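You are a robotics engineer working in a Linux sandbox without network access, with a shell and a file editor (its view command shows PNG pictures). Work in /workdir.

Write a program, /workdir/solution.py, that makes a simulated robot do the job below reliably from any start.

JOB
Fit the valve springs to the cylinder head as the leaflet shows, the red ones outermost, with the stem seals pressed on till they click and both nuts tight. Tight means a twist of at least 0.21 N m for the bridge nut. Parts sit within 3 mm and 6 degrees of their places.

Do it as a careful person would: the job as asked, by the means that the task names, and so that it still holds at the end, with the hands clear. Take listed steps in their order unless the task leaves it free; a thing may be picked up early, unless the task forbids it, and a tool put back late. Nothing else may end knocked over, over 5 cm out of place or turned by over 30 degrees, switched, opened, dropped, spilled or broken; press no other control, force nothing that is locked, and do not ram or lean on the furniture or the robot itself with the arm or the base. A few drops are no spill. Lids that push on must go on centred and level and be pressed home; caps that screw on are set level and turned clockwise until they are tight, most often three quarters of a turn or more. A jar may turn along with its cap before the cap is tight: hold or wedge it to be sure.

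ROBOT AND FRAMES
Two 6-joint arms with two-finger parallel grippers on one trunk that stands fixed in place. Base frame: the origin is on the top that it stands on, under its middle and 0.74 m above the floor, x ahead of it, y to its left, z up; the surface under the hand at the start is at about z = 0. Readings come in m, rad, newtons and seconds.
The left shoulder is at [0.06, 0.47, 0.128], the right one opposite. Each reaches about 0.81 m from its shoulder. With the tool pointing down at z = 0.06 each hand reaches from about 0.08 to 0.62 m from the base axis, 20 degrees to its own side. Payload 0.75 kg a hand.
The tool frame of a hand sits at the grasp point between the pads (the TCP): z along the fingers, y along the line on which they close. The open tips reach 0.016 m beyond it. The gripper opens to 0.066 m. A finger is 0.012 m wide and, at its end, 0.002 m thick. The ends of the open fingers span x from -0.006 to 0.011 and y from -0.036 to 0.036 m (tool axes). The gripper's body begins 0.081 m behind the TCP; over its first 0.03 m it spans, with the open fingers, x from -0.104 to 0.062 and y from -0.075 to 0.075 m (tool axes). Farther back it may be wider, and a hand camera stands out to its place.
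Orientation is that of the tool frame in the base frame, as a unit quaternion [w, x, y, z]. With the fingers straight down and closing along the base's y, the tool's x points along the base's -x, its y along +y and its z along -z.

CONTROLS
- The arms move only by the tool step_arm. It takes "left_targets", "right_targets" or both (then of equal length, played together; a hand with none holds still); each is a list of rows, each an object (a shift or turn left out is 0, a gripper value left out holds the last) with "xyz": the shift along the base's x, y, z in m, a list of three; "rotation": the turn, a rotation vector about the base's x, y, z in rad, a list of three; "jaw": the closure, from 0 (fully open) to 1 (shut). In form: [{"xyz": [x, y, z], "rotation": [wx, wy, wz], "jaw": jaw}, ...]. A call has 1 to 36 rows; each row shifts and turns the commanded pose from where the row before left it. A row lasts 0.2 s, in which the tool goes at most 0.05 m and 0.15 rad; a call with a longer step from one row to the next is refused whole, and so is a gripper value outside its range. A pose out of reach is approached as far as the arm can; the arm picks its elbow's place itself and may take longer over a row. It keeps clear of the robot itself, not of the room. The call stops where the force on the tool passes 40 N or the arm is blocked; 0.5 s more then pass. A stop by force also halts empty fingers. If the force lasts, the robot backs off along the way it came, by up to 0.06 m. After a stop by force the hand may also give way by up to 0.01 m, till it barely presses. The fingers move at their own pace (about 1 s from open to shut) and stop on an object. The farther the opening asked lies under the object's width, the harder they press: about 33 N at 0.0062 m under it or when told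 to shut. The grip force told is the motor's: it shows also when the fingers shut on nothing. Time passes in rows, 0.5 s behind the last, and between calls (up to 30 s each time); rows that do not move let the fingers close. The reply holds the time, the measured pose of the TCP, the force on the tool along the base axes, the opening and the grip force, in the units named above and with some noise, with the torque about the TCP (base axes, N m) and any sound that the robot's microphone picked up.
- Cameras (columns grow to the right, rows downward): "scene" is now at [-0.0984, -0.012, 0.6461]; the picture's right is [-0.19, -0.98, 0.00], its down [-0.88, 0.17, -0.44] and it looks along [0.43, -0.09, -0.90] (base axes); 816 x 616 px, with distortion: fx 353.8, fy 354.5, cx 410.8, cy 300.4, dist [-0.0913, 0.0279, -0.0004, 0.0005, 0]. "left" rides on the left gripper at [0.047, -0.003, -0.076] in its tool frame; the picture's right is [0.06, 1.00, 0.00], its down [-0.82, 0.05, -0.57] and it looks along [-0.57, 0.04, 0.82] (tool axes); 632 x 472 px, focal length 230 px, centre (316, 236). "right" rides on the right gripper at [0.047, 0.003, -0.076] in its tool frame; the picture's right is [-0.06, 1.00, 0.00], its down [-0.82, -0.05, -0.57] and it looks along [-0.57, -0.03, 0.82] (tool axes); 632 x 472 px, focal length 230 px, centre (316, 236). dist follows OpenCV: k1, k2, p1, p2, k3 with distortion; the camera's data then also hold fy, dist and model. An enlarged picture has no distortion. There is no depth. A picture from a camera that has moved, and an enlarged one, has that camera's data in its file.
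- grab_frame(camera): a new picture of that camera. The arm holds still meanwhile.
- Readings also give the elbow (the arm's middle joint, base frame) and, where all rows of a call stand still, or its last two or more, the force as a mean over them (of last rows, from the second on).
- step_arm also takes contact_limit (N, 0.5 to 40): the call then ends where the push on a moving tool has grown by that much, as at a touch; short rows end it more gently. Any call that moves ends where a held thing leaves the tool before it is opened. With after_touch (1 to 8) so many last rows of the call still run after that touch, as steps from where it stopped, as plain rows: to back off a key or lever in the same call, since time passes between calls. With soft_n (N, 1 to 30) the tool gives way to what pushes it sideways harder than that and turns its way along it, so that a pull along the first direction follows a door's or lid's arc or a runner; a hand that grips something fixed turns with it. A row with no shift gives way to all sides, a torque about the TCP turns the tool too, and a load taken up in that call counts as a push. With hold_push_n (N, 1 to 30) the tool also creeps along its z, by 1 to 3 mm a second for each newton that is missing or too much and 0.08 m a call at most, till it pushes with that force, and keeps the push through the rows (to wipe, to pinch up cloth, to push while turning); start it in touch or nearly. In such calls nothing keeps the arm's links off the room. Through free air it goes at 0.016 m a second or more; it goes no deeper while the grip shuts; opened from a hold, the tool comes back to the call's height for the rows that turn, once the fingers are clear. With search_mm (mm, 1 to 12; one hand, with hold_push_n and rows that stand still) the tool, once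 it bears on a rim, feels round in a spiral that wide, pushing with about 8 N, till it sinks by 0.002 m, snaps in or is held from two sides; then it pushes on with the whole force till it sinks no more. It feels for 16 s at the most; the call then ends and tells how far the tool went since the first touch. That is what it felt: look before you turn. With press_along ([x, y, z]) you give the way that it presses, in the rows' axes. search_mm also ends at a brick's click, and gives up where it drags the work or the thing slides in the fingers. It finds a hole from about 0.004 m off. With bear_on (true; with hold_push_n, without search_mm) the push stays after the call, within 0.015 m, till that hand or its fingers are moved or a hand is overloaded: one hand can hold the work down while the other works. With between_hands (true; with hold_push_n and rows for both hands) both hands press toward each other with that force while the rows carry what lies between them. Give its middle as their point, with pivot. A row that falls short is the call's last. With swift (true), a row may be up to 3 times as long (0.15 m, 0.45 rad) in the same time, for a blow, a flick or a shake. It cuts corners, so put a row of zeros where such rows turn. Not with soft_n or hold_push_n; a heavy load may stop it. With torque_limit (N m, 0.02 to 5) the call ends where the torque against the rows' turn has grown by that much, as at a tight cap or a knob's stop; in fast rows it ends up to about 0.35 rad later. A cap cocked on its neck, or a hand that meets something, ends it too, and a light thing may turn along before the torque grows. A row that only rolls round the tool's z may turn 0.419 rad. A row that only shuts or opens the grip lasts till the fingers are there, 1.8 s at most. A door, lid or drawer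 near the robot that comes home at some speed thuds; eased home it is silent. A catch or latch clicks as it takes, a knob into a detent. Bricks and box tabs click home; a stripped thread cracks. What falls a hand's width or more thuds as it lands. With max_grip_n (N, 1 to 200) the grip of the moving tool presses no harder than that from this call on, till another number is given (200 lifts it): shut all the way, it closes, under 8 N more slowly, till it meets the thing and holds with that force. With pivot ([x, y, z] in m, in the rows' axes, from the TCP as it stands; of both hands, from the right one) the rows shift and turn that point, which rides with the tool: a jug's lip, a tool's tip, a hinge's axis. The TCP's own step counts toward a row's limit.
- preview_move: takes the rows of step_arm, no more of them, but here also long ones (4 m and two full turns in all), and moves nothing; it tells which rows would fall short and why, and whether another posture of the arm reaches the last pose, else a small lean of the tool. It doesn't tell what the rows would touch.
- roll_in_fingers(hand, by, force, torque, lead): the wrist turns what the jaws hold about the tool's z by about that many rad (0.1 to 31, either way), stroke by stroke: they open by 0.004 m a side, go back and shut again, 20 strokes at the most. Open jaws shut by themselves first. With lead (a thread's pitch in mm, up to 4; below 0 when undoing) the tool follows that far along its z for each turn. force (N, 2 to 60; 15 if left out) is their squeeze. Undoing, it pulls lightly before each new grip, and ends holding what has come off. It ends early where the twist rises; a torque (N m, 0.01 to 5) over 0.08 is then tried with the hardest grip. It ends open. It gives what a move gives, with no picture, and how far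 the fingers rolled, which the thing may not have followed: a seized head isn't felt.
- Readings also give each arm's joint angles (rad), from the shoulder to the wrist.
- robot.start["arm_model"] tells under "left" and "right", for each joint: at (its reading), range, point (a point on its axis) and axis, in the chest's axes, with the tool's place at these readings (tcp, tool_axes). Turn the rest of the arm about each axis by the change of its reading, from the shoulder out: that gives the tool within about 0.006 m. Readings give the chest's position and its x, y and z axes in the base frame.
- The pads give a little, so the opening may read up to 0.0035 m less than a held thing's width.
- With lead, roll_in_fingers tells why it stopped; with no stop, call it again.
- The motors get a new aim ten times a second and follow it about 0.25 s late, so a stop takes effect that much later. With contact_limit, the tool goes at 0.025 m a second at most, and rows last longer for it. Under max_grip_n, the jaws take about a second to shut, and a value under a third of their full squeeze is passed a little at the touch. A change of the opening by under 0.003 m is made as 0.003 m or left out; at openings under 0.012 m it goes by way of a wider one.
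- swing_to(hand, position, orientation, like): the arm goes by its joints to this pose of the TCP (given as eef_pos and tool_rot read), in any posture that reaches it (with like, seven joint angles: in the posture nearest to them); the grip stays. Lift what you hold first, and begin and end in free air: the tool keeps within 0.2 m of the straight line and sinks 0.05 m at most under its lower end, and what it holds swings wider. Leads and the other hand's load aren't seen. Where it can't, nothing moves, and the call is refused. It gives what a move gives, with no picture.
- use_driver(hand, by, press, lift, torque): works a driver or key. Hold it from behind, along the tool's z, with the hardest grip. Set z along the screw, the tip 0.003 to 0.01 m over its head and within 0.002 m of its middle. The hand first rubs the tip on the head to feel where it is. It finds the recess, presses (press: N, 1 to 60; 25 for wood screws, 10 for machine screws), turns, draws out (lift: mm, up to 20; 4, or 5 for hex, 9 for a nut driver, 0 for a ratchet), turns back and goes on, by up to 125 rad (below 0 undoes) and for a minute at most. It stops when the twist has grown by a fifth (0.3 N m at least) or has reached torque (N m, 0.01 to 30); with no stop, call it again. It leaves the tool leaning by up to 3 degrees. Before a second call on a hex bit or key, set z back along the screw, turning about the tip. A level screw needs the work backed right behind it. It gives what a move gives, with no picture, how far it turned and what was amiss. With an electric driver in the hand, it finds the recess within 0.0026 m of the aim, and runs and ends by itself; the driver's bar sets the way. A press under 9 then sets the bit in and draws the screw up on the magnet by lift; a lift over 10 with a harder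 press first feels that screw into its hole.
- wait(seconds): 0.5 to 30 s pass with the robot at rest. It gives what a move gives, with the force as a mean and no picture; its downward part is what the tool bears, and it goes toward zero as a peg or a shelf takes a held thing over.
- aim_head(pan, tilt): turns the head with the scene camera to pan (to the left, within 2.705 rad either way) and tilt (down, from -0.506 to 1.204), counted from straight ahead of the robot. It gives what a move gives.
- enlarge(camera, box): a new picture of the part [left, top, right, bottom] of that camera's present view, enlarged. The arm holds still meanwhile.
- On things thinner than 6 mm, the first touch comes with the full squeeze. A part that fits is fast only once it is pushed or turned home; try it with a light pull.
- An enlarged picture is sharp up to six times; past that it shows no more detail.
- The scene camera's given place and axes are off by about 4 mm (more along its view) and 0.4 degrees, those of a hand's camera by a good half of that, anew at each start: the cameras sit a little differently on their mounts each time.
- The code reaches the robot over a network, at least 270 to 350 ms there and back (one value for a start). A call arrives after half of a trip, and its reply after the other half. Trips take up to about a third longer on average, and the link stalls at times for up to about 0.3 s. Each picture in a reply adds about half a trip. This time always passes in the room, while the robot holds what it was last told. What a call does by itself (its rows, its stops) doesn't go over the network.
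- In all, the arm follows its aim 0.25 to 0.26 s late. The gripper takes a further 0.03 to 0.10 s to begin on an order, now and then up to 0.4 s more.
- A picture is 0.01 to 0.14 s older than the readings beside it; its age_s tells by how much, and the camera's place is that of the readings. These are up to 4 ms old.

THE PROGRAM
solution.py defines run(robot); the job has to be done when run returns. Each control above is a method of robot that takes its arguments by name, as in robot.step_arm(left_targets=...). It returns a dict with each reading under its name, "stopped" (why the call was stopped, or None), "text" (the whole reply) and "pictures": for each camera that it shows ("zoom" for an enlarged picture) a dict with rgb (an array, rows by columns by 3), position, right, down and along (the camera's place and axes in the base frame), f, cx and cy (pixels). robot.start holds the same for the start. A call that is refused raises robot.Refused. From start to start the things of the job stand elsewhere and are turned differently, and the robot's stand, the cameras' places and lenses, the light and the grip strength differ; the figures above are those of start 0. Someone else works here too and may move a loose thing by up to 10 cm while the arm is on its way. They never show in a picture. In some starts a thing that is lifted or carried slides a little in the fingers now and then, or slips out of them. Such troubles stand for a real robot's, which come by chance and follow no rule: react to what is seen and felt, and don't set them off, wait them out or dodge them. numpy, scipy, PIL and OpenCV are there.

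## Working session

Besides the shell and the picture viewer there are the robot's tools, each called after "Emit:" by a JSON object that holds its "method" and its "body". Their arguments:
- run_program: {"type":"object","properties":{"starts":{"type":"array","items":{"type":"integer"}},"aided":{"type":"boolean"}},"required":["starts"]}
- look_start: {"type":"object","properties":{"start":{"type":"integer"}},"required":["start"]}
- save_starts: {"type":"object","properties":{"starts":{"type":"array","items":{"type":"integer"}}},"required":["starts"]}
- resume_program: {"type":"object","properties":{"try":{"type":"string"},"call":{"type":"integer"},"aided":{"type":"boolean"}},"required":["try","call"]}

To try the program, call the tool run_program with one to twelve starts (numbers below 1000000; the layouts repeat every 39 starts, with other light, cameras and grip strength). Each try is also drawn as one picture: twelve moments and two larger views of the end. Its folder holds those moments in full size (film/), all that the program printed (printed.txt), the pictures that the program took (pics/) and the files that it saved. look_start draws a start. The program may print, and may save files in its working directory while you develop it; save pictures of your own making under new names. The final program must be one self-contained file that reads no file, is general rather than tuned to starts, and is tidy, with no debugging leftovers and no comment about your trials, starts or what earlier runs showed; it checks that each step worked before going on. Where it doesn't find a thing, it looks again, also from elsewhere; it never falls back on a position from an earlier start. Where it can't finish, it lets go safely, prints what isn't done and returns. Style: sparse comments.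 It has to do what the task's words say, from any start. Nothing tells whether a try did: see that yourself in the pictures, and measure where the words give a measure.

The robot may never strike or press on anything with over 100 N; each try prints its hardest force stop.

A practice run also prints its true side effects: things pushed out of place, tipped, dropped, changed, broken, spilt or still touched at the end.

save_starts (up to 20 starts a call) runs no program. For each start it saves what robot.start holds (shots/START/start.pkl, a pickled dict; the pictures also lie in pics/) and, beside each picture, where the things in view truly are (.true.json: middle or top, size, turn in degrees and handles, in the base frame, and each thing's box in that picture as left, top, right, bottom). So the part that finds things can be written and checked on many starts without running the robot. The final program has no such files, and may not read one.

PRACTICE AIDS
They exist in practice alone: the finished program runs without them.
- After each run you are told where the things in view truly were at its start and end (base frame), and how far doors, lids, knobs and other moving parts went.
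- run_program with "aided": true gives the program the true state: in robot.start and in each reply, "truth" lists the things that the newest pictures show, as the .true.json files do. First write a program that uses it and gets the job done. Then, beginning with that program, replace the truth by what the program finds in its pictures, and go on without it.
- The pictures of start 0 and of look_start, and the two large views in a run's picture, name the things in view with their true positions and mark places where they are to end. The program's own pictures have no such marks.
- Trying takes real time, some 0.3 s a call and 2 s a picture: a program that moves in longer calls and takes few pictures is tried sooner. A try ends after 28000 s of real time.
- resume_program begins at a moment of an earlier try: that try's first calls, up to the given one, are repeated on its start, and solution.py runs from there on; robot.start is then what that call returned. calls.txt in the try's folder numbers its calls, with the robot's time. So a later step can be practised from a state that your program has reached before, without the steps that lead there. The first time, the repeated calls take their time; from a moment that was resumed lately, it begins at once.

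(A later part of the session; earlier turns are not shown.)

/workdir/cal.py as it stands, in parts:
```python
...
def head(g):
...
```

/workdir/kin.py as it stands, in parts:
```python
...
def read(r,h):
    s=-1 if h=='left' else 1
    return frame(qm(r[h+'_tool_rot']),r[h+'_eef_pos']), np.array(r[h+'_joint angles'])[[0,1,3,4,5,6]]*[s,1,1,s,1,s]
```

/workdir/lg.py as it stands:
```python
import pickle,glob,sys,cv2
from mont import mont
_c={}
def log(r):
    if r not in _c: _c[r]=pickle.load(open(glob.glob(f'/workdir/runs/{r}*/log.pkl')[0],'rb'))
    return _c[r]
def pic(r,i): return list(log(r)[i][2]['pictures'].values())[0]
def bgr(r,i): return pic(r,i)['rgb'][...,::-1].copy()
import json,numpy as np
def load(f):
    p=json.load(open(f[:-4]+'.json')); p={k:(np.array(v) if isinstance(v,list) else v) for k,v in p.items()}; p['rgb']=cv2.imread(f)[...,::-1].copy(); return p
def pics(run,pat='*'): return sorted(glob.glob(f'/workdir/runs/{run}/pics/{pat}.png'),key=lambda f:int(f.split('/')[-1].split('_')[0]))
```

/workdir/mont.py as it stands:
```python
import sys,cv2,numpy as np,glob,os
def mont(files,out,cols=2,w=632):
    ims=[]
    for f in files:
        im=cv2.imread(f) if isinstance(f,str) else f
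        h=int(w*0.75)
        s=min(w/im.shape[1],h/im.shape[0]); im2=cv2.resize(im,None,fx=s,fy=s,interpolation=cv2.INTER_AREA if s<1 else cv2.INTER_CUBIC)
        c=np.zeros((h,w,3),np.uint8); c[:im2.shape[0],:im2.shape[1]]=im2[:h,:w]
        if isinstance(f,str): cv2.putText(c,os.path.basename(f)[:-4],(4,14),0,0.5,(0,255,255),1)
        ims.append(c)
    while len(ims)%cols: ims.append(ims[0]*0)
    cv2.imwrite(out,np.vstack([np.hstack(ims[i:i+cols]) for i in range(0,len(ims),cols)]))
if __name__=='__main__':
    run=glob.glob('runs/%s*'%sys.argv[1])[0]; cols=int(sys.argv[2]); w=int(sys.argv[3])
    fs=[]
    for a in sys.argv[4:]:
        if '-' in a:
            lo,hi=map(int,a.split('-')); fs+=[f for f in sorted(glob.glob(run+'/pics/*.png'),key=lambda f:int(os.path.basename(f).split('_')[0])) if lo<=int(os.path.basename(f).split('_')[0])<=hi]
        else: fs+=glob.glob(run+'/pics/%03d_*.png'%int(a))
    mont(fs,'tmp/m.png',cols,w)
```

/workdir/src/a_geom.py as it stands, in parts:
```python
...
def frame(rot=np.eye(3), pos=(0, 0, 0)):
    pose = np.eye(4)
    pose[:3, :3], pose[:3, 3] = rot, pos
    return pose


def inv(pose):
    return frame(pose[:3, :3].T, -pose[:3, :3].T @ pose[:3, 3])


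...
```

View /workdir/tmp/m.png

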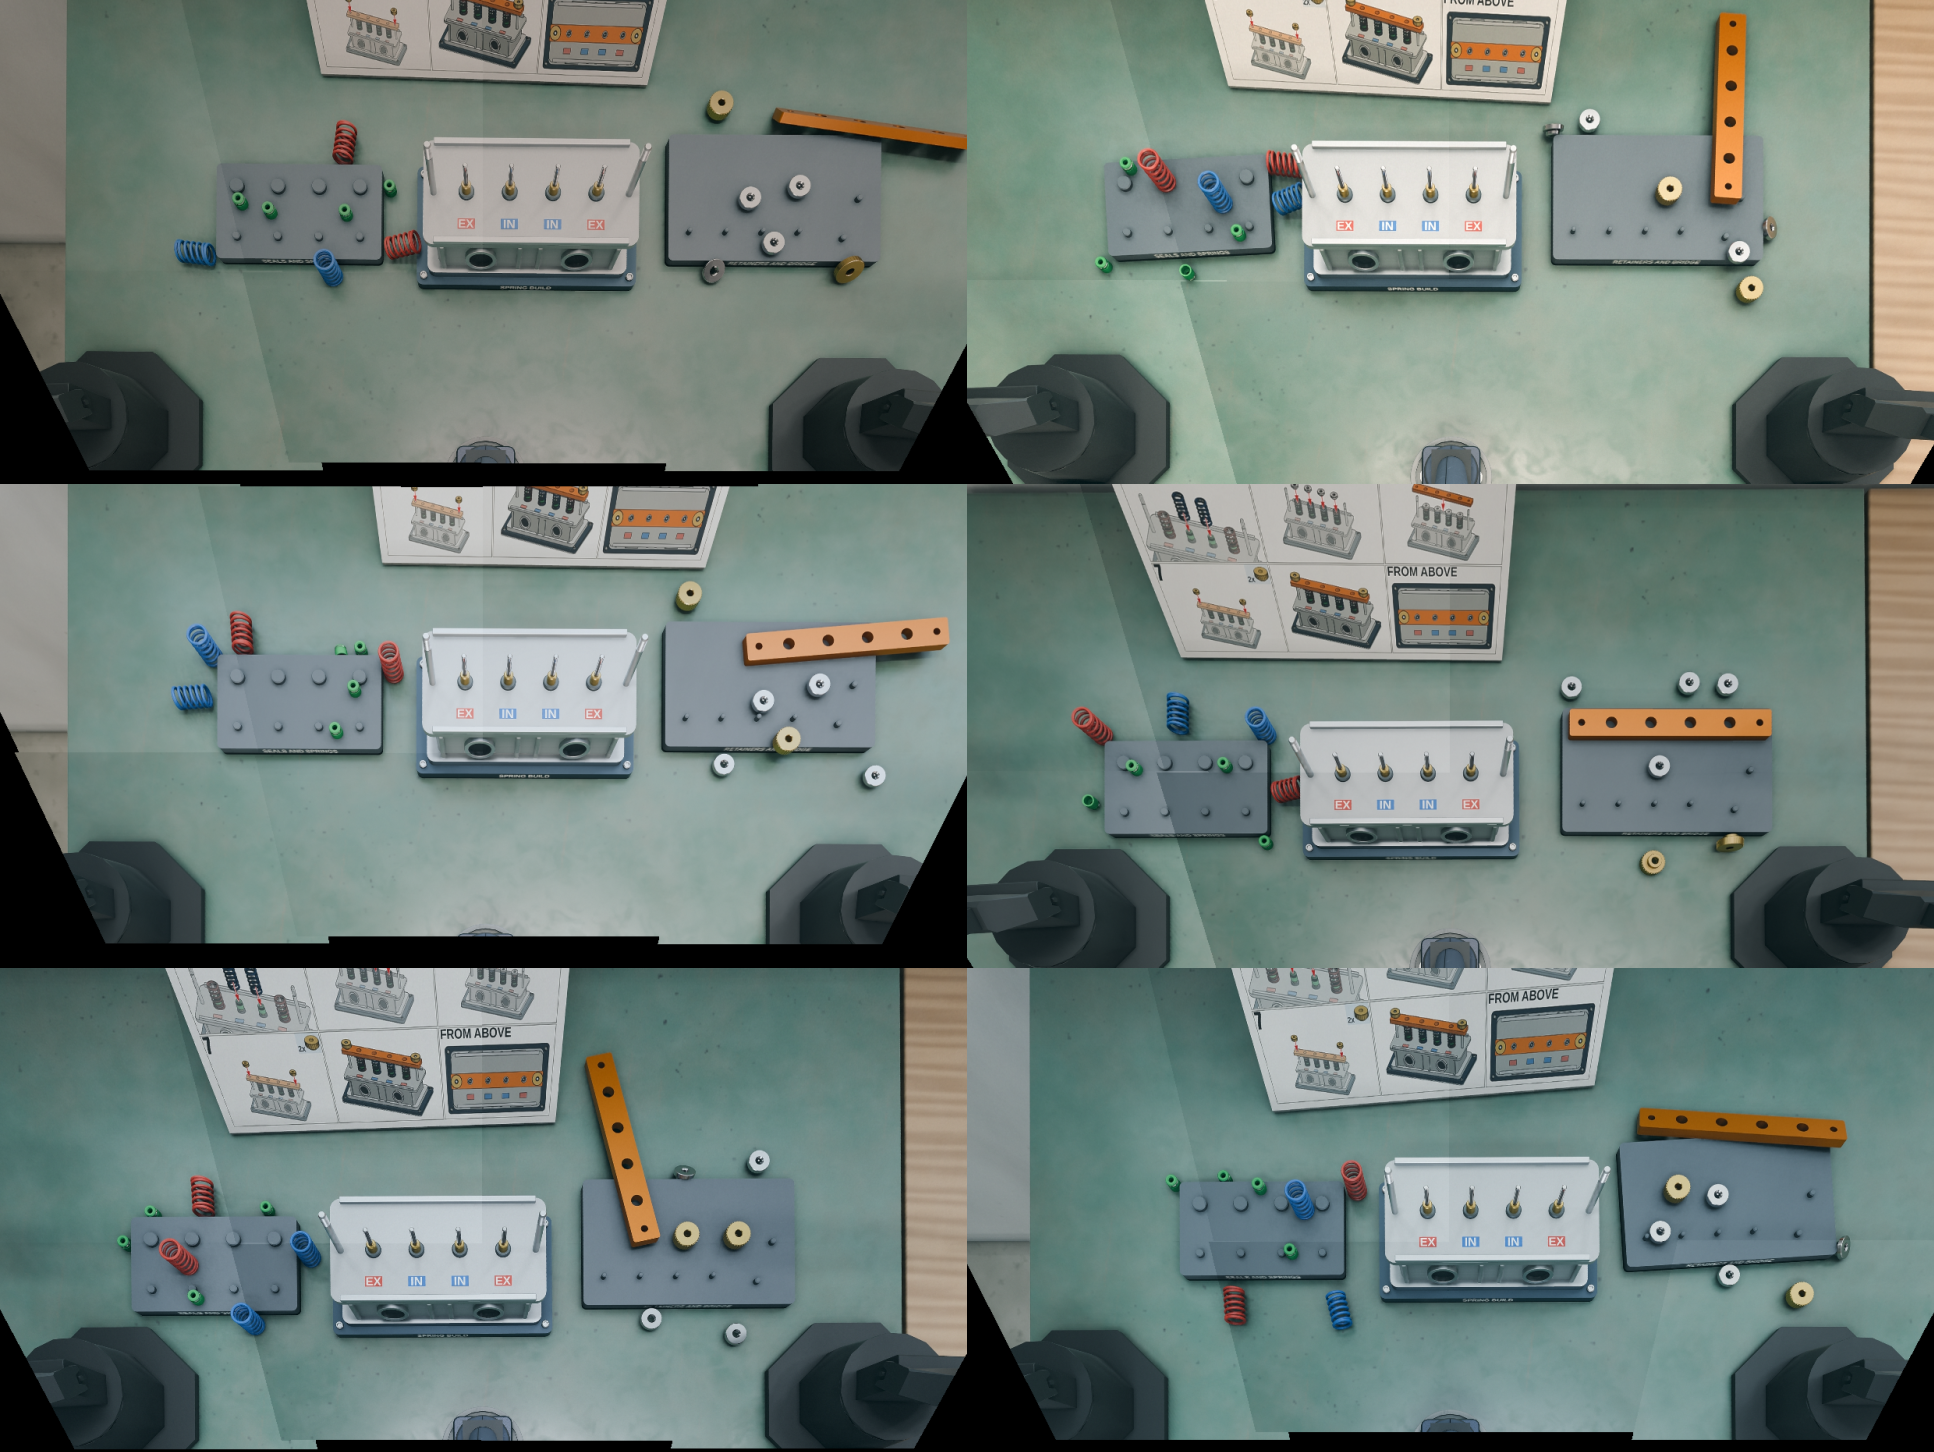

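```bash
cd /workdir; python3 - <<'E'
from lg import *
fs=[glob.glob('runs/004_start0/pics/%03d_*.png'%i)[0] for i in (37,38,46,47,39,26)]
mont([cv2.imread(f) for f in fs]+[bgr('010_start10',8),bgr('010_start10',26),bgr('010_start2',47)],'tmp/m.png',3,632)
E
```

```text
(no output)
```

View /workdir/tmp/m.png

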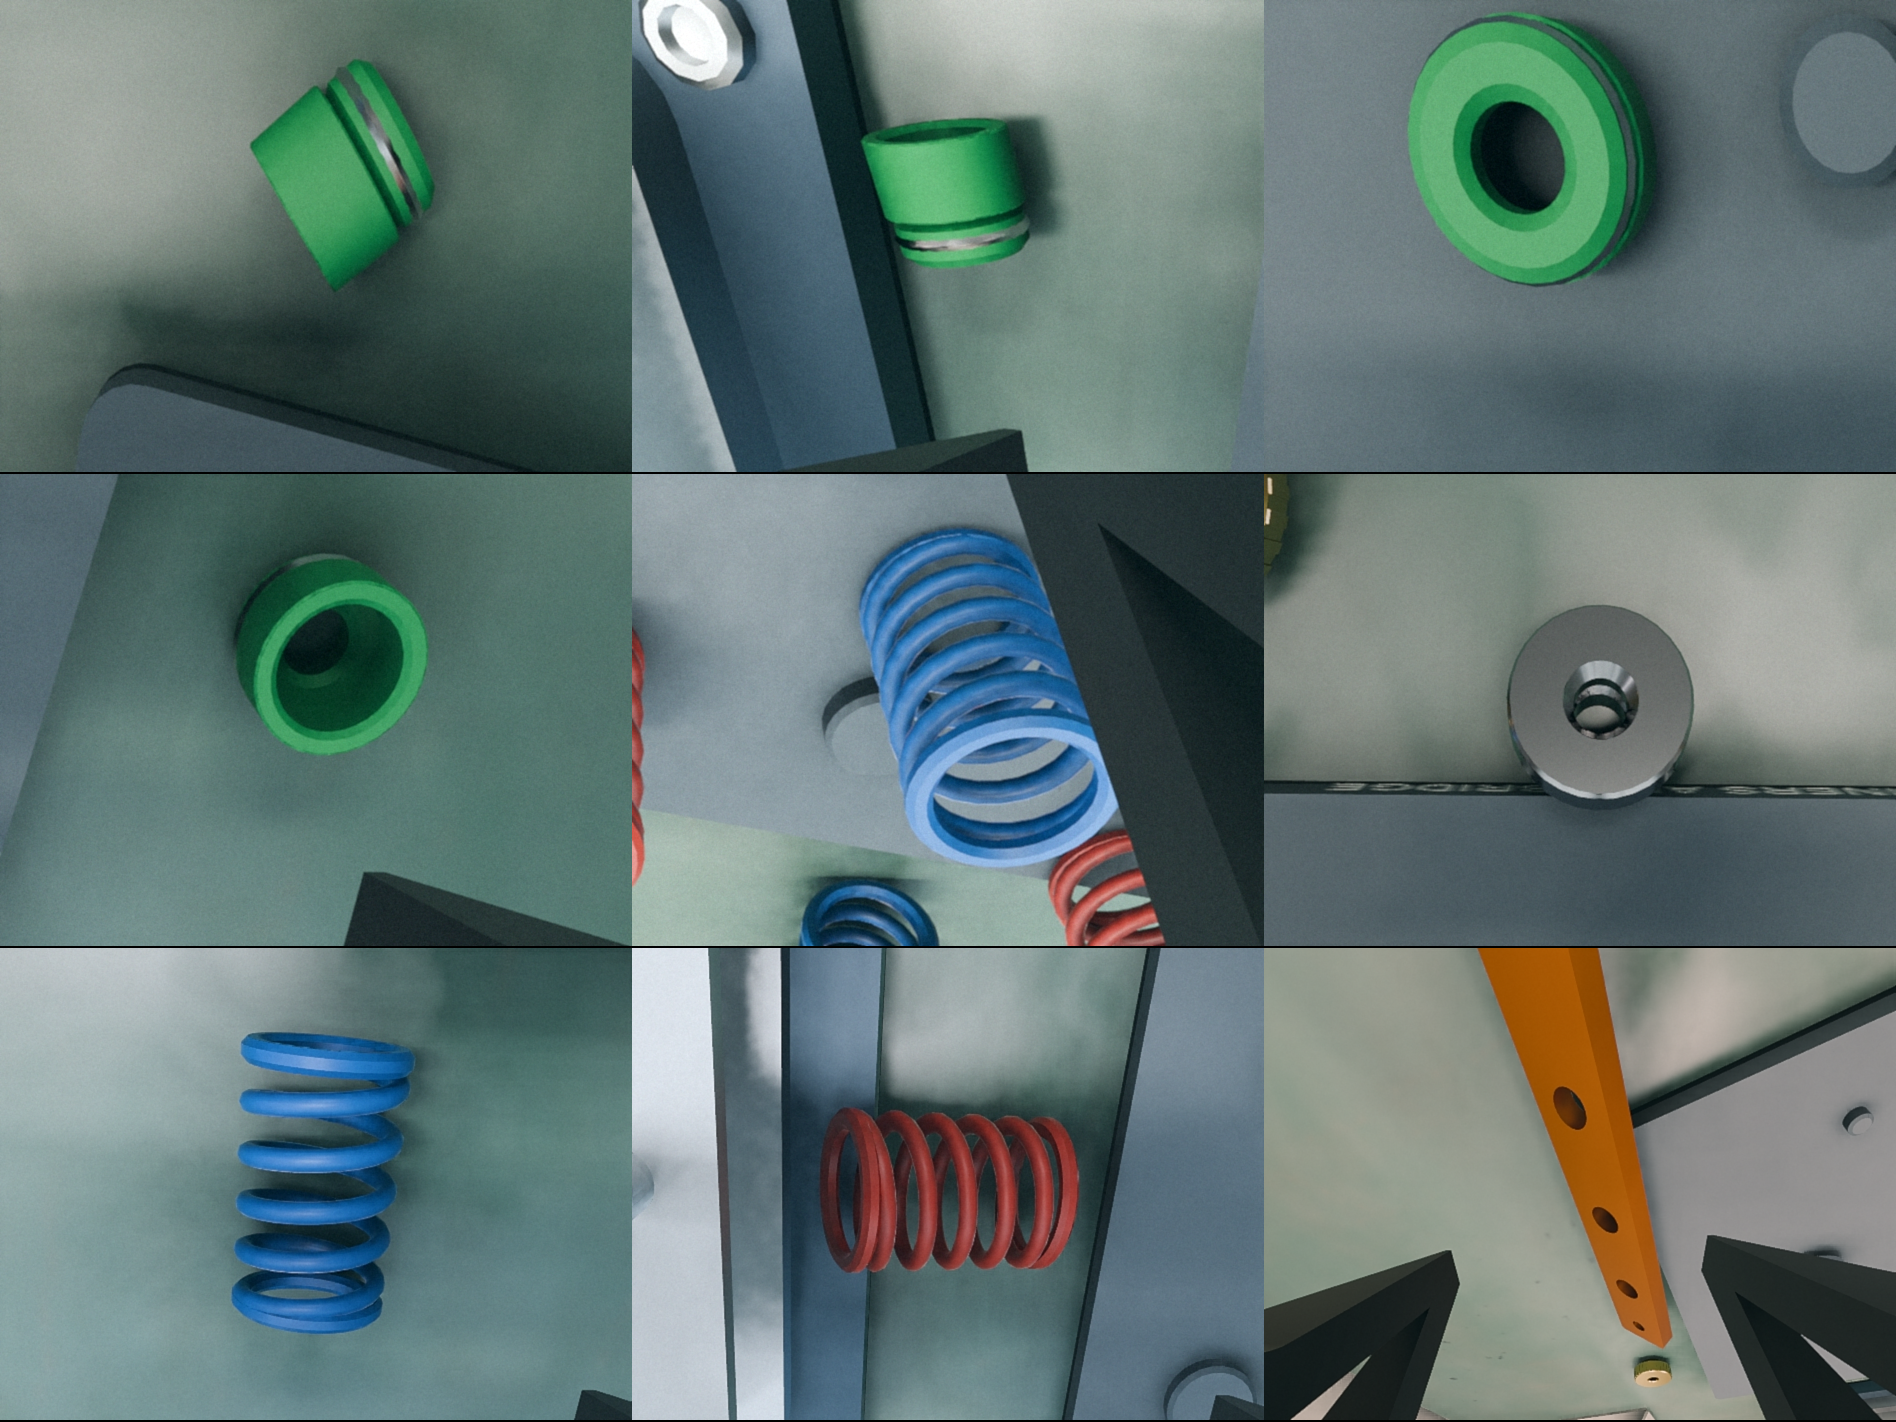

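```bash
cd /workdir; cat > tmp/fing.py <<'E'
import sys; sys.path.insert(0,'/workdir')
from lg import *
from kin import *
from scipy.optimize import least_squares
def camtool(l,h):
    p=list(l[2]['pictures'].values())[0]; T,_=read(l[5],h)
    C=frame(Rotation.from_matrix(np.c_[p['right'],p['down'],p['along']]).as_matrix(),p['position'])
    return inv(T)@C,p
if __name__=='__main__':
  ims=[]
  for r in ('010_start10','010_start31','010_start33','010_start2'):
    for i,l in enumerate(log(r)):
        if isinstance(l[3],tuple) and l[3][0]=='jaw' and l[2]['pictures']:
            h=l[3][1]; M,p=camtool(l,h)
            if l[3][2]==0 and l[0]=='grab_frame': print(r,h,M[:3,3].round(4),M[:3,:3].T.round(4).tolist(),p['f'],p['cx'],p['cy'],l[5][h+'_grip_width'])
            if r=='010_start10' and l[0]=='enlarge': print(l[3],l[5][h+'_grip_width'],p['f'],p['cx'],p['cy'])
  g=lambda im:(255*(im/255.)**0.45).astype('u1')
  mont([g(bgr('010_start31',i)) for i in (43,49,52,42)],'tmp/m.png',2,948)
E
python3 tmp/fing.py
```

```text
010_start10 right [ 0.0463  0.0021 -0.0754] [[-0.0605, 0.9982, -0.0009], [-0.8169, -0.05, -0.5746], [-0.5736, -0.034, 0.8184]] 230.3 316.0 236.0 0.0659
('jaw', 'right', 0) 0.0659 604.0 316.0 330.4
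('jaw', 'right', 0.3) 0.0461 604.0 316.0 330.4
('jaw', 'right', 0.6) 0.0259 604.0 316.0 330.4
('jaw', 'right', 0.8) 0.013 604.0 316.0 330.4
('jaw', 'right', 1) 0.0 604.0 316.0 330.4
010_start10 left [ 0.047  -0.0033 -0.0756] [[0.0607, 0.9982, 0.0006], [-0.8165, 0.05, -0.5752], [-0.5741, 0.0344, 0.818]] 230.3 316.0 236.0 0.0659
010_start31 right [ 0.0466  0.0034 -0.0756] [[-0.0575, 0.9983, 0.0008], [-0.8169, -0.0466, -0.5749], [-0.5739, -0.0337, 0.8182]] 230.3 316.0 236.0 0.066
010_start31 left [ 0.0465 -0.0026 -0.0761] [[0.0614, 0.9981, -0.0014], [-0.8172, 0.0495, -0.5742], [-0.573, 0.0364, 0.8187]] 230.3 316.0 236.0 0.066
010_start33 right [ 0.046   0.002  -0.0754] [[-0.0594, 0.9982, 0.0003], [-0.8181, -0.0485, -0.5731], [-0.5721, -0.0343, 0.8195]] 230.3 316.0 236.0 0.0659
010_start33 left [ 0.047  -0.0031 -0.0761] [[0.0594, 0.9982, -0.0008], [-0.818, 0.0483, -0.5732], [-0.5721, 0.0347, 0.8194]] 230.3 316.0 236.0 0.0659
010_start2 right [ 0.0464  0.0034 -0.0756] [[-0.0592, 0.9982, 0.0019], [-0.8164, -0.0473, -0.5756], [-0.5745, -0.0357, 0.8177]] 230.3 316.0 236.0 0.0661
010_start2 left [ 0.0466 -0.0026 -0.0761] [[0.0592, 0.9982, 0.0015], [-0.8167, 0.0493, -0.575], [-0.574, 0.0328, 0.8182]] 230.3 316.0 236.0 0.0661
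```

View /workdir/tmp/m.png

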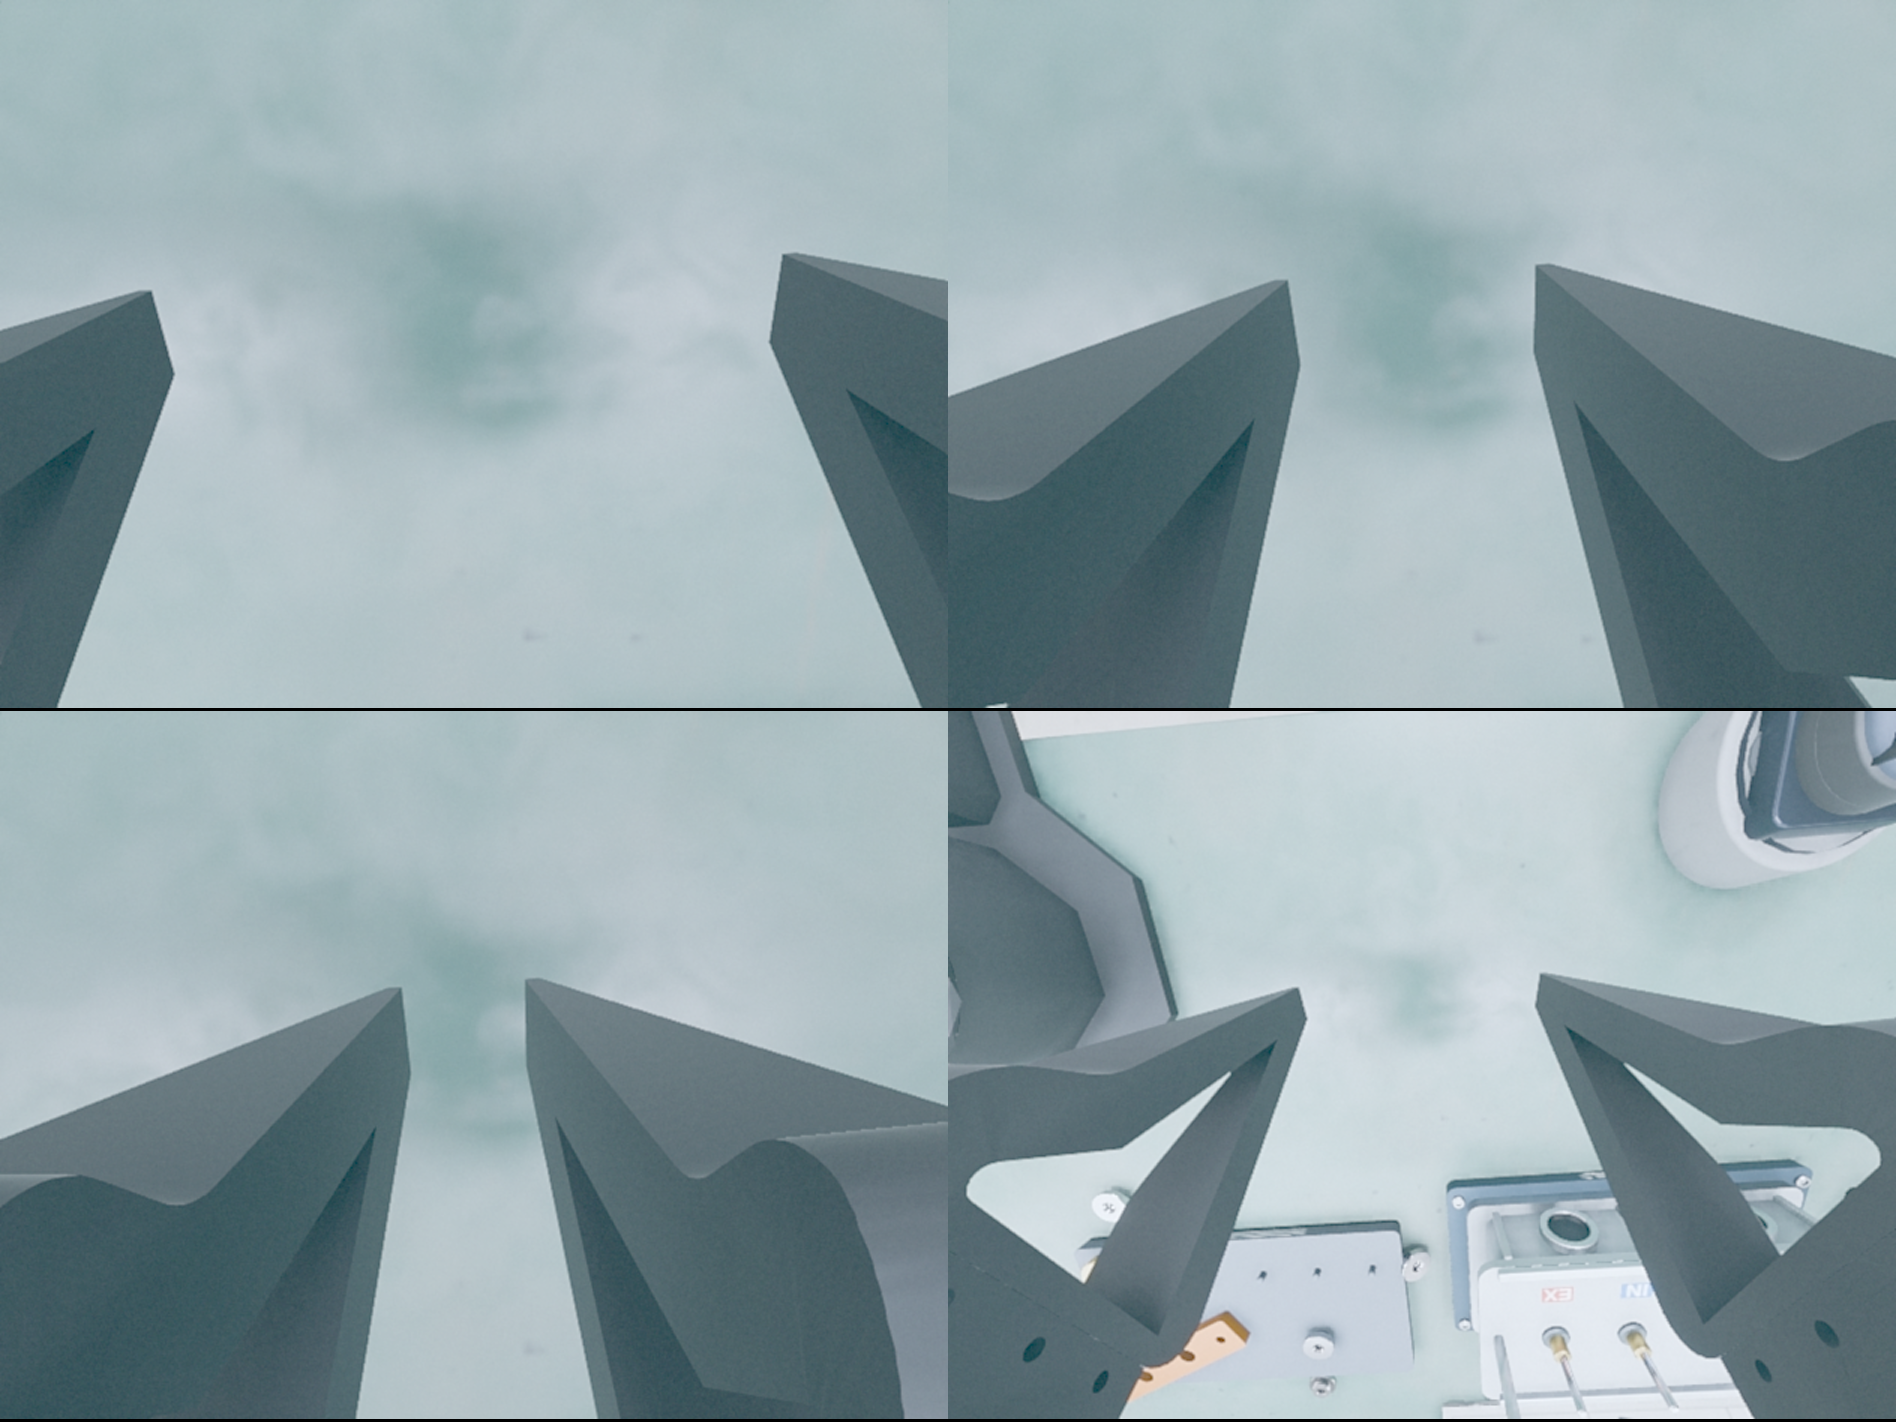

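```bash
cd /workdir; cat > src/a_geom.py <<'E'
"""Fits stem seals, springs, retainers, bridge and nuts to the cylinder head."""
import copy
import itertools
from functools import cached_property

import cv2
import numpy as np
from scipy import ndimage
from scipy.spatial.transform import Rotation

MM = 0.001
DEG = np.pi / 180
EX, EY, UP = np.eye(3)
DOWN = np.diag([-1.0, 1.0, -1.0])


# ---------------------------------------------------------------- geometry

def norm(v):
    return np.linalg.norm(v, axis=-1)


def unit(v):
    return v / (norm(v)[..., None] + 1e-12)


def turn(vector):
    return Rotation.from_rotvec(vector).as_matrix()


def turn_vector(rot):
    return Rotation.from_matrix(rot).as_rotvec()


def frame(rot=np.eye(3), pos=(0, 0, 0)):
    pose = np.eye(4)
    pose[:3, :3], pose[:3, 3] = rot, pos
    return pose


def inv(pose):
    return frame(pose[:3, :3].T, -pose[:3, :3].T @ pose[:3, 3])


def carry(pose, points):
    return np.asarray(points) @ pose[:3, :3].T + pose[:3, 3]


def shifted(pose, by):
    return frame(pose[:3, :3], pose[:3, 3] + by)


def angle(a, b):
    return np.arccos(np.clip(unit(a) @ unit(b), -1, 1))


def shortest_turn(a, b):
    normal = np.cross(a, b)
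    if norm(normal) < 1e-9:
        normal = np.cross(a, (0.6, 0.64, 0.48))
    return turn(unit(normal) * angle(a, b))


def axis_frame(axis, pos):
    return frame(shortest_turn(UP, axis), pos)


def twist(goal, pose):
    """Shift and turn that take pose to goal."""
    return np.r_[goal[:3, 3] - pose[:3, 3], turn_vector(goal[:3, :3] @ pose[:3, :3].T)]


def twisted(pose, by):
    return frame(turn(by[3:]) @ pose[:3, :3], pose[:3, 3] + by[:3])


def circle(count):
    a = np.arange(count) * 2 * np.pi / count
    return np.c_[np.cos(a), np.sin(a), 0 * a]


def spread(shift, rotation):
    """Information matrix of a pose that is known to within these errors."""
    return np.diag(np.r_[np.ones(3) / shift, np.ones(3) / rotation] ** 2)
E
cat > src/b_vision.py <<'E'


# ---------------------------------------------------------------- pictures

# hue, its tolerance and the least saturation
TINTS = {"green": (136, 16, 0.42), "red": (2, 14, 0.35), "blue": (208, 14, 0.52),
         "brass": (44, 16, 0.27), "orange": (27, 11, 0.42)}


class Shot:
    """A picture with its lens and its place in the room."""

    def __init__(self, rgb, f, centre, pose):
        self.rgb, self.f, self.centre, self.pose = rgb, f, np.array(centre), pose
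        self.clear = np.ones(rgb.shape[:2], np.uint8)

    @classmethod
    def of(cls, picture):
        axes = Rotation.from_matrix(np.c_[picture["right"], picture["down"], picture["along"]])
        return cls(picture["rgb"], picture["f"], (picture["cx"] - 0.5, picture["cy"] - 0.5),
                   frame(axes.as_matrix(), picture["position"]))

    @property
    def eye(self):
        return self.pose[:3, 3]

    def pixels(self, points):
        p = (points - self.eye) @ self.pose[:3, :3]
        return p[..., :2] / np.maximum(p[..., 2:], 5 * MM) * self.f + self.centre

    def ray(self, pixel):
        return unit(self.pose[:3, :3] @ np.r_[(pixel - self.centre) / self.f, 1])

    def at_height(self, pixel, z):
        ray = self.ray(pixel)
        return self.eye + ray * (z - self.eye[2]) / ray[2]

    def hide(self, points, margin=0):
        """Leaves the part of the picture that these points cover out of all fits."""
        hull = cv2.convexHull(self.pixels(points).round().astype(np.int32))
        cv2.fillConvexPoly(self.clear, hull, 0)
        if margin:
            cv2.polylines(self.clear, [hull], True, 0, 2 * int(margin) + 1)

    def redrawn(self, rot, f, centre, size):
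        """What another lens at the same spot would show."""
        def lens(f, c):
            return np.array([[f, 0, c[0]], [0, f, c[1]], [0, 0, 1]])

        warp = lens(f, centre) @ rot.T @ self.pose[:3, :3] @ np.linalg.inv(lens(self.f, self.centre))
        rgb = cv2.GaussianBlur(self.rgb, (0, 0), 0.4 * self.f / f) if self.f > 1.3 * f else self.rgb
        shot = Shot(cv2.warpPerspective(rgb, warp, size, borderMode=cv2.BORDER_REPLICATE),
                    f, centre, frame(rot, self.eye))
        shot.clear = cv2.warpPerspective(self.clear, warp, size, flags=cv2.INTER_NEAREST)
        return shot

    def facing(self, point, pixel_size, half):
        rot = shortest_turn(self.pose[:3, 2], point - self.eye) @ self.pose[:3, :3]
        half = int(half / pixel_size)
        return self.redrawn(rot, norm(point - self.eye) / pixel_size, (half, half), (2 * half + 1,) * 2)

    @cached_property
    def slopes(self):
        """The colour gradient's square, and its direction as a doubled angle (0 in grain)."""
        smooth = cv2.GaussianBlur(self.rgb.astype(np.float32), (0, 0), 0.8)
        gx, gy = (cv2.Sobel(smooth, -1, a, 1 - a, scale=1 / 8) for a in (1, 0))
        xx, xy, yy = (np.einsum("ijk,ijk->ij", a, b) for a, b in ((gx, gx), (gx, gy), (gy, gy)))
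        power = xx + yy
        grain = 4 * np.median(power[::3, ::3]) + 2
        return np.dstack([power, (xx - yy) / (power + grain), 2 * xy / (power + grain)])

    def tint(self, name):
        hue, width, least = TINTS[name]
        smooth = cv2.GaussianBlur(self.rgb.astype(np.float32), (0, 0), 0.8)
        h, s, _ = cv2.split(cv2.cvtColor(smooth + 5, cv2.COLOR_RGB2HSV))
        off = abs((h - hue + 180) % 360 - 180) / width
        return np.clip(3 - 2 * off, 0, 1) * np.clip((s - least) / 0.12 + 0.5, 0, 1) * self.clear

    def sample(self, layer, pixels):
        u, v = (np.ascontiguousarray(np.atleast_2d(pixels[..., k]), np.float32) for k in (0, 1))
        return cv2.remap(layer, u, v, cv2.INTER_LINEAR)


class Wire:
    """Straight edges, given by their ends in mm."""
    tint = None

    def __init__(self, lines, gap):
        points, tangents = [], []
        for a, b in np.array(lines) * MM:
            count = max(1, round(norm(b - a) / gap))
            points += [a + (b - a) * (k + 0.5) / count for k in range(count)]
            tangents += [unit(b - a)] * count
        self.points, self.tangents = np.array(points), np.array(tangents)

    def edges(self, eye):
        return self.points, self.tangents


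class Lathe:
    """A body of revolution about z, given by its outline (radius, height) in mm."""

    def __init__(self, outline, tint=None, gap=1.5 * MM):
        self.outline, self.tint, self.gap = np.array(outline) * MM, tint, gap
        self.radius, self.top = self.outline.max(0)
        self.bottom = self.outline[:, 1].min()
        self.matter = np.zeros((int((self.top - self.bottom) * 1e4) + 3, int(self.radius * 1e4) + 3), np.uint8)
        cv2.fillPoly(self.matter, [self.cells(self.outline)], 1)
        self.matter = cv2.erode(self.matter, np.ones((3, 3)))
        self.views = {}

    def cells(self, outline):
        return ((outline - (0, self.bottom)) * 1e4 + (0, 1)).round().astype(np.int32)

    def seen_from(self, eye):
        points, tangents = [], []
        for (r, z), (r2, z2) in zip(self.outline, np.roll(self.outline, -1, 0)):
            if r > 0:
                ring = circle(int(2 * np.pi * r / self.gap))
                points.append(ring * r + UP * z)
                tangents.append(np.cross(UP, ring))
            if r == r2 and z2 > z + self.gap and eye[0] > r > 0:
                for side in (-1, 1):
                    zs = np.arange(z + self.gap / 2, z2, self.gap)[:, None]
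                    points.append(turn(UP * side * np.arccos(r / eye[0])) @ EX * r + UP * zs)
                    tangents.append(UP + 0 * zs)
        points, tangents = np.vstack(points), np.vstack(tangents)
        rays = points[:, None] + unit(eye - points)[:, None] * (np.linspace(0.07, 1, 50) ** 2 * 0.05)[:, None]
        col, row = self.cells(np.stack([norm(rays[..., :2]), rays[..., 2]], -1)).T
        rows, cols = self.matter.shape
        shown = ~self.matter[row.clip(0, rows - 1), col.clip(0, cols - 1)].any(0)
        return points[shown], tangents[shown]

    def edges(self, eye):
        key = round(angle(eye, UP) / (2 * DEG)), round(np.log(norm(eye)) * 4)
        if key not in self.views:
            self.views[key] = self.seen_from(turn(EY * key[0] * 2 * DEG) @ UP * np.exp(key[1] / 4))
        rot = turn(UP * np.arctan2(eye[1], eye[0]))
        return tuple(a @ rot.T for a in self.views[key])

    @cached_property
    def hull(self):
        return np.vstack([circle(24) * r + UP * z for r, z in self.outline])


class Group:
    """Several shapes, each at its offset."""
    tint = None

    def __init__(self, pieces):
        self.pieces = pieces

    def edges(self, eye):
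        found = [(shape.edges(eye - at), at) for shape, at in self.pieces]
        return np.vstack([e[0] + at for e, at in found]), np.vstack([e[1] for e, _ in found])


def drawn(shot, shape, pose):
    """The shape's edge points in the room, their pixels and their normals in the picture."""
    points, tangents = shape.edges(carry(inv(pose), shot.eye))
    points = carry(pose, points)
    pixels = shot.pixels(points)
    along = unit(shot.pixels(points + 1e-5 * tangents @ pose[:3, :3].T) - pixels)
    return points, pixels, along[:, ::-1] * (-1, 1)


def doubled(normals):
    return np.c_[normals[:, 0] ** 2 - normals[:, 1] ** 2, 2 * normals[:, 0] * normals[:, 1]]


def rim(pixels):
    """The points on the outline, and the way out from each."""
    ways = circle(32)[:, :2]
    reach = pixels @ ways.T
    reach -= reach.max(0)
    outer = reach.max(1) > -0.01 * np.ptp(pixels, axis=0).max()
    return pixels[outer], ways[reach.argmax(1)[outer]]


def trace(shot, pixels, normals, reach):
    """For each edge point, how far off the picture's edge lies and how plain that is."""
    pace = max(0.5, reach / 10)
    steps = np.arange(-reach - pace, reach + 1.1 * pace, pace)
    grid = pixels[:, None] + steps[:, None] * normals[:, None]
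    slopes = shot.sample(shot.slopes, grid)
    plain = np.einsum("nsk,nk->ns", slopes[..., 1:], doubled(normals))
    power = np.sqrt(slopes[..., 0] * (1 + plain).clip(0))
    before, middle, after = power[:, :-2], power[:, 1:-1], power[:, 2:]
    merit = ((middle >= before) & (middle > after) & (plain[:, 1:-1] > 0.25)) * plain[:, 1:-1] \
        * np.sqrt(middle) * np.exp(-1.5 * (steps[1:-1] / reach) ** 2)
    best = np.arange(len(pixels)), merit.argmax(1)
    bend = np.minimum(before[best] + after[best] - 2 * middle[best], -1e-6)
    offset = steps[1:-1][best[1]] + pace * (0.5 * (before[best] - after[best]) / bend).clip(-1, 1)
    in_view = shot.sample(shot.clear, grid).all(1)
    return offset, plain[:, 1:-1][best] * (merit[best] > 0) * in_view, in_view


def fit(shot, shape, pose, reaches, prior=spread(0.03, 0.6), expected=None):
    """Draws the shape's edges onto those of the picture; gives the pose and its information."""
    expected = pose if expected is None else expected
    for reach in reaches:
        points, pixels, normals = drawn(shot, shape, pose)
        offset, plain, _ = trace(shot, pixels, normals, reach)
        local = (points - shot.eye) @ shot.pose[:3, :3]
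        by_shift = np.c_[normals, -(normals * local[:, :2]).sum(1) / local[:, 2]] * shot.f / local[:, 2:]
        by_shift = by_shift @ shot.pose[:3, :3].T
        slope = np.c_[by_shift, np.cross(points - pose[:3, 3], by_shift)]
        scale, step, pull = max(0.45, reach / 4), np.zeros(6), prior @ twist(expected, pose)
        for ease in (3, 2, 1, 1, 1):
            weight = plain / (1 + ((offset - slope @ step) / (scale * ease)) ** 2)
            weight *= min(1, 30 / (weight.sum() + 1e-9)) / scale ** 2
            information = slope.T @ (slope * weight[:, None])
            step = np.linalg.solve(information + prior, slope.T @ (weight * offset) + pull)
        pose = twisted(pose, step)
    return pose, information


def agreement(shot, shape, pose, reach=1.5):
    """The share of the shape's edges in view that the picture shows, and how many are in view."""
    _, pixels, normals = drawn(shot, shape, pose)
    offset, plain, in_view = trace(shot, pixels, normals, reach)
    return (plain * np.exp(-(offset / reach) ** 2)).sum() / max(in_view.sum(), 20), in_view.sum()


def sweep(shot, shape, poses, span, blur=1.0):
    """Slides each pose across the picture by up to span pixels; gives (score, pose), best first."""
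    ways = cv2.GaussianBlur(shot.slopes[..., 1:] * shot.clear[..., None], (0, 0), blur)
    layers = [ways[..., 0], ways[..., 1]]
    if shape.tint:
        layers.append(cv2.morphologyEx(shot.tint(shape.tint), cv2.MORPH_CLOSE, np.ones((9, 9))))
    padded = np.pad(layers, ((0, 0), (2 * span + 1,) * 2, (2 * span + 1,) * 2))
    windows = np.lib.stride_tricks.sliding_window_view(padded, (2 * span + 1,) * 2, (1, 2))
    grid = np.arange(-span, span + 1) / max(span, 1)
    far = 0.05 * (grid[:, None] ** 2 + grid ** 2)

    def summed(layer, pixels, weights):
        u, v = (pixels.round().astype(int) + span + 1).clip(0, np.array(windows.shape[2:0:-1]) - 1).T
        return np.tensordot(weights.astype(np.float32), windows[layer, v, u], 1) / len(weights)

    found = []
    for pose in poses:
        _, pixels, normals = drawn(shot, shape, pose)
        score = sum(summed(k, pixels, doubled(normals)[:, k]) for k in (0, 1)) - far
        if shape.tint:
            outer, out = rim(pixels)
            score += summed(2, np.r_[outer - 2.5 * out, outer + 2.5 * out], np.repeat((1, -1), len(outer)))
        v, u = np.unravel_index(score.argmax(), score.shape)
        middle = shot.pixels(pose[:3, 3])
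        swing = frame(shortest_turn(shot.ray(middle), shot.ray(middle + (u - span, v - span))))
        found.append((score[v, u], shifted(swing @ shifted(pose, -shot.eye), shot.eye)))
    return sorted(found, key=lambda item: -item[0])
E
cat > dv.py <<'E'
# development helpers around the sources
import sys,glob,time; sys.path.insert(0,'/workdir')
from lg import *
for _f in sorted(glob.glob('/workdir/src/[a-y]_*.py')): exec(compile(open(_f).read(),_f,'exec'))
np.set_printoptions(precision=3,suppress=True,linewidth=170)
def qm(q): return Rotation.from_quat([q[1],q[2],q[3],q[0]]).as_matrix()
def toolpose(r,h): return frame(qm(r[h+'_tool_rot']),r[h+'_eef_pos'])
def show(shot,items,k=1,crop=None,gamma=1,im=None,dot=10):
    im=cv2.resize((255*(shot.rgb[...,::-1]/255.)**gamma).astype('u1'),None,fx=k,fy=k,interpolation=cv2.INTER_CUBIC); al=[]
    for j,(shape,pose) in enumerate(items):
        _,px,_=drawn(shot,shape,pose); ok=shot.sample(shot.clear,px)[0]>0; al.append(px)
        for u,o in zip((px+0.5)*k-0.5,ok):
            if abs(u).max()<5000: cv2.circle(im,tuple((u*16).round().astype(int).tolist()),dot,[(255,0,255),(0,255,255),(255,255,0)][j%3] if o else (128,128,128),-1,cv2.LINE_AA,4)
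    if crop:
        px=np.vstack(al)*k; c=(px.max(0)+px.min(0))/2; h=max(np.ptp(px,axis=0)/[4/3,1])/2*crop
        im=cv2.getRectSubPix(im,(int(h*8/3),int(2*h)),tuple(map(float,c)))
    return im
def bundle(make,g,free,obs,reaches,sig=None,prior=spread(0.02,0.3)):
    """obs: list of [shots-with-args, pose]; make(g,arg)->shape.  Parameters by numeric slopes at the matched points."""
    g0=dict(g); P0=[o[1] for o in obs]
    for reach in reaches:
        nf=len(free); N=nf+6*len(obs); H=np.zeros((N,N)); b=np.zeros(N); med=[]; cache={}
        def mk(k,arg):
            if (k,arg) not in cache: cache[k,arg]=make(g if k is None else {**g,k:g[k]+0.02},arg)
            return cache[k,arg]
        for i,(shots,pose) in enumerate(obs):
            for shot,arg in shots:
                pts,px,n=drawn(shot,mk(None,arg),pose); off,pl,_=trace(shot,px,n,reach); J=np.zeros((len(px),N))
                for j,k in enumerate(free):
                    p2,_,_=drawn(shot,mk(k,arg),pose); d=p2[np.argmin(norm(pts[:,None]-p2[None]),1)]-pts if len(p2)!=len(pts) else p2-pts
                    d[norm(d)>0.08*MM]=0; J[:,j]=((shot.pixels(pts+d)-px)*n).sum(1)/0.02
                for j in range(6):
                    J[:,nf+6*i+j]=((shot.pixels(carry(twisted(pose,np.eye(6)[j]*1e-5)@inv(pose),pts))-px)*n).sum(1)/1e-5
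                s=max(0.4,reach/4); w=pl/(1+(off/s)**2)/s**2; H+=J.T@(J*w[:,None]); b+=J.T@(w*off); med+=list(abs(off[pl>0]))
            sl=slice(nf+6*i,nf+6*i+6); H[sl,sl]+=prior; b[sl]+=prior@twist(P0[i],pose)
        for j,k in enumerate(free):
            s=(sig or {}).get(k,1.0); H[j,j]+=1/s**2; b[j]+=(g0[k]-g[k])/s**2
        x=np.linalg.solve(H,b); g={**g,**{k:g[k]+x[j] for j,k in enumerate(free)}}
        for i,o in enumerate(obs): o[1]=twisted(o[1],x[nf+6*i:nf+6*i+6])
    print('med %.2f'%np.median(med),{k:round(float(g[k]),2) for k in free})
    return g
E
cat > tmp/fing.py <<'E'
from dv import *
obs=[];names=[]
for r in ('010_start10','010_start31','010_start33','010_start2'):
  for h in ('right','left'):
    shots=[]
    for i,l in enumerate(log(r)):
        if isinstance(l[3],tuple) and l[3][0]=='jaw' and l[3][1]==h and l[2]['pictures'] and l[3][2]<1:
            s=Shot.of(list(l[2]['pictures'].values())[0]); s.pose=inv(toolpose(l[5],h))@s.pose
            if shots: s.pose=shots[0][0].pose
            shots.append((s,l[5][h+'_grip_width']*500))
    obs.append([shots,np.eye(4)]); names.append((r,h))
def make(g,w):
    Ls=[]
    for s in (-1,1):
        y=w+g['y0']; A=(g['xa'],s*y,g['zt']); B=(g['xb'],s*y,g['zt']); C=(g['xc'],s*(y+g['yc']),-24); D=(g['xa'],s*(y+g['yd']),g['zt']); E=(g['xe'],s*(y+g['ye']),-14); F=(g['xe'],s*(y+g['yf']),-14)
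        Ls+=[(A,B),(B,C),(D,E),(A,F)]
    return Wire(Ls,1.2*MM) if 0 else type('W',(),dict(edges=lambda self,e:(np.vstack([np.array(a)+(np.array(b)-np.array(a))*np.linspace(.08,.92,14)[:,None] for a,b in Ls])*MM,np.repeat([unit(np.array(b)-np.array(a)) for a,b in Ls],14,0))))()
# first guess from picked pixels (right hand, third and first picture of the montage)
s1,w1=obs[2][0][1]; s2,w2=obs[2][0][5]; print(w1,w2,s1.f,s2.f)
def tri(p1,p2,sg):
    r1=s1.ray(np.array(p1)/1.5); r2=s2.ray((np.array(p2)-(948,0))/1.5); t=np.linalg.lstsq(np.c_[r1,-r2],EY*sg*(w1-w2)*MM,rcond=None)[0]
    return (s1.eye+r1*t[0])*1000-EY*sg*w1
print('A',tri((151,291),(1287,280),-1),tri((783,253),(1536,265),1)); print('B',tri((174,374),(1300,364),-1),tri((769,342),(1534,351),1)); print('notch',tri((94,430),(1254,419),-1),tri((847,390),(1574,402),1))
g=dict(y0=0,xa=6,xb=-6,zt=16,xc=-14,yc=1.5,yd=1.5,xe=14,ye=12,yf=1.2)
mont([show(s,[(make(g,w),np.eye(4))],gamma=0.5) for s,w in (obs[2][0][1],obs[2][0][5],obs[0][0][1],obs[0][0][5])],'tmp/m.png',2,632)
E
PYTHONPATH=. python3 tmp/fing.py
```

```text
Traceback (most recent call last):
  File "/workdir/tmp/fing.py", line 1, in <module>
    from dv import *
  File "/workdir/dv.py", line 3, in <module>
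    from lg import *
  File "/workdir/lg.py", line 1, in <module>
    import pickle,glob,sys,cv2
ModuleNotFoundError: No module named 'cv2'
```

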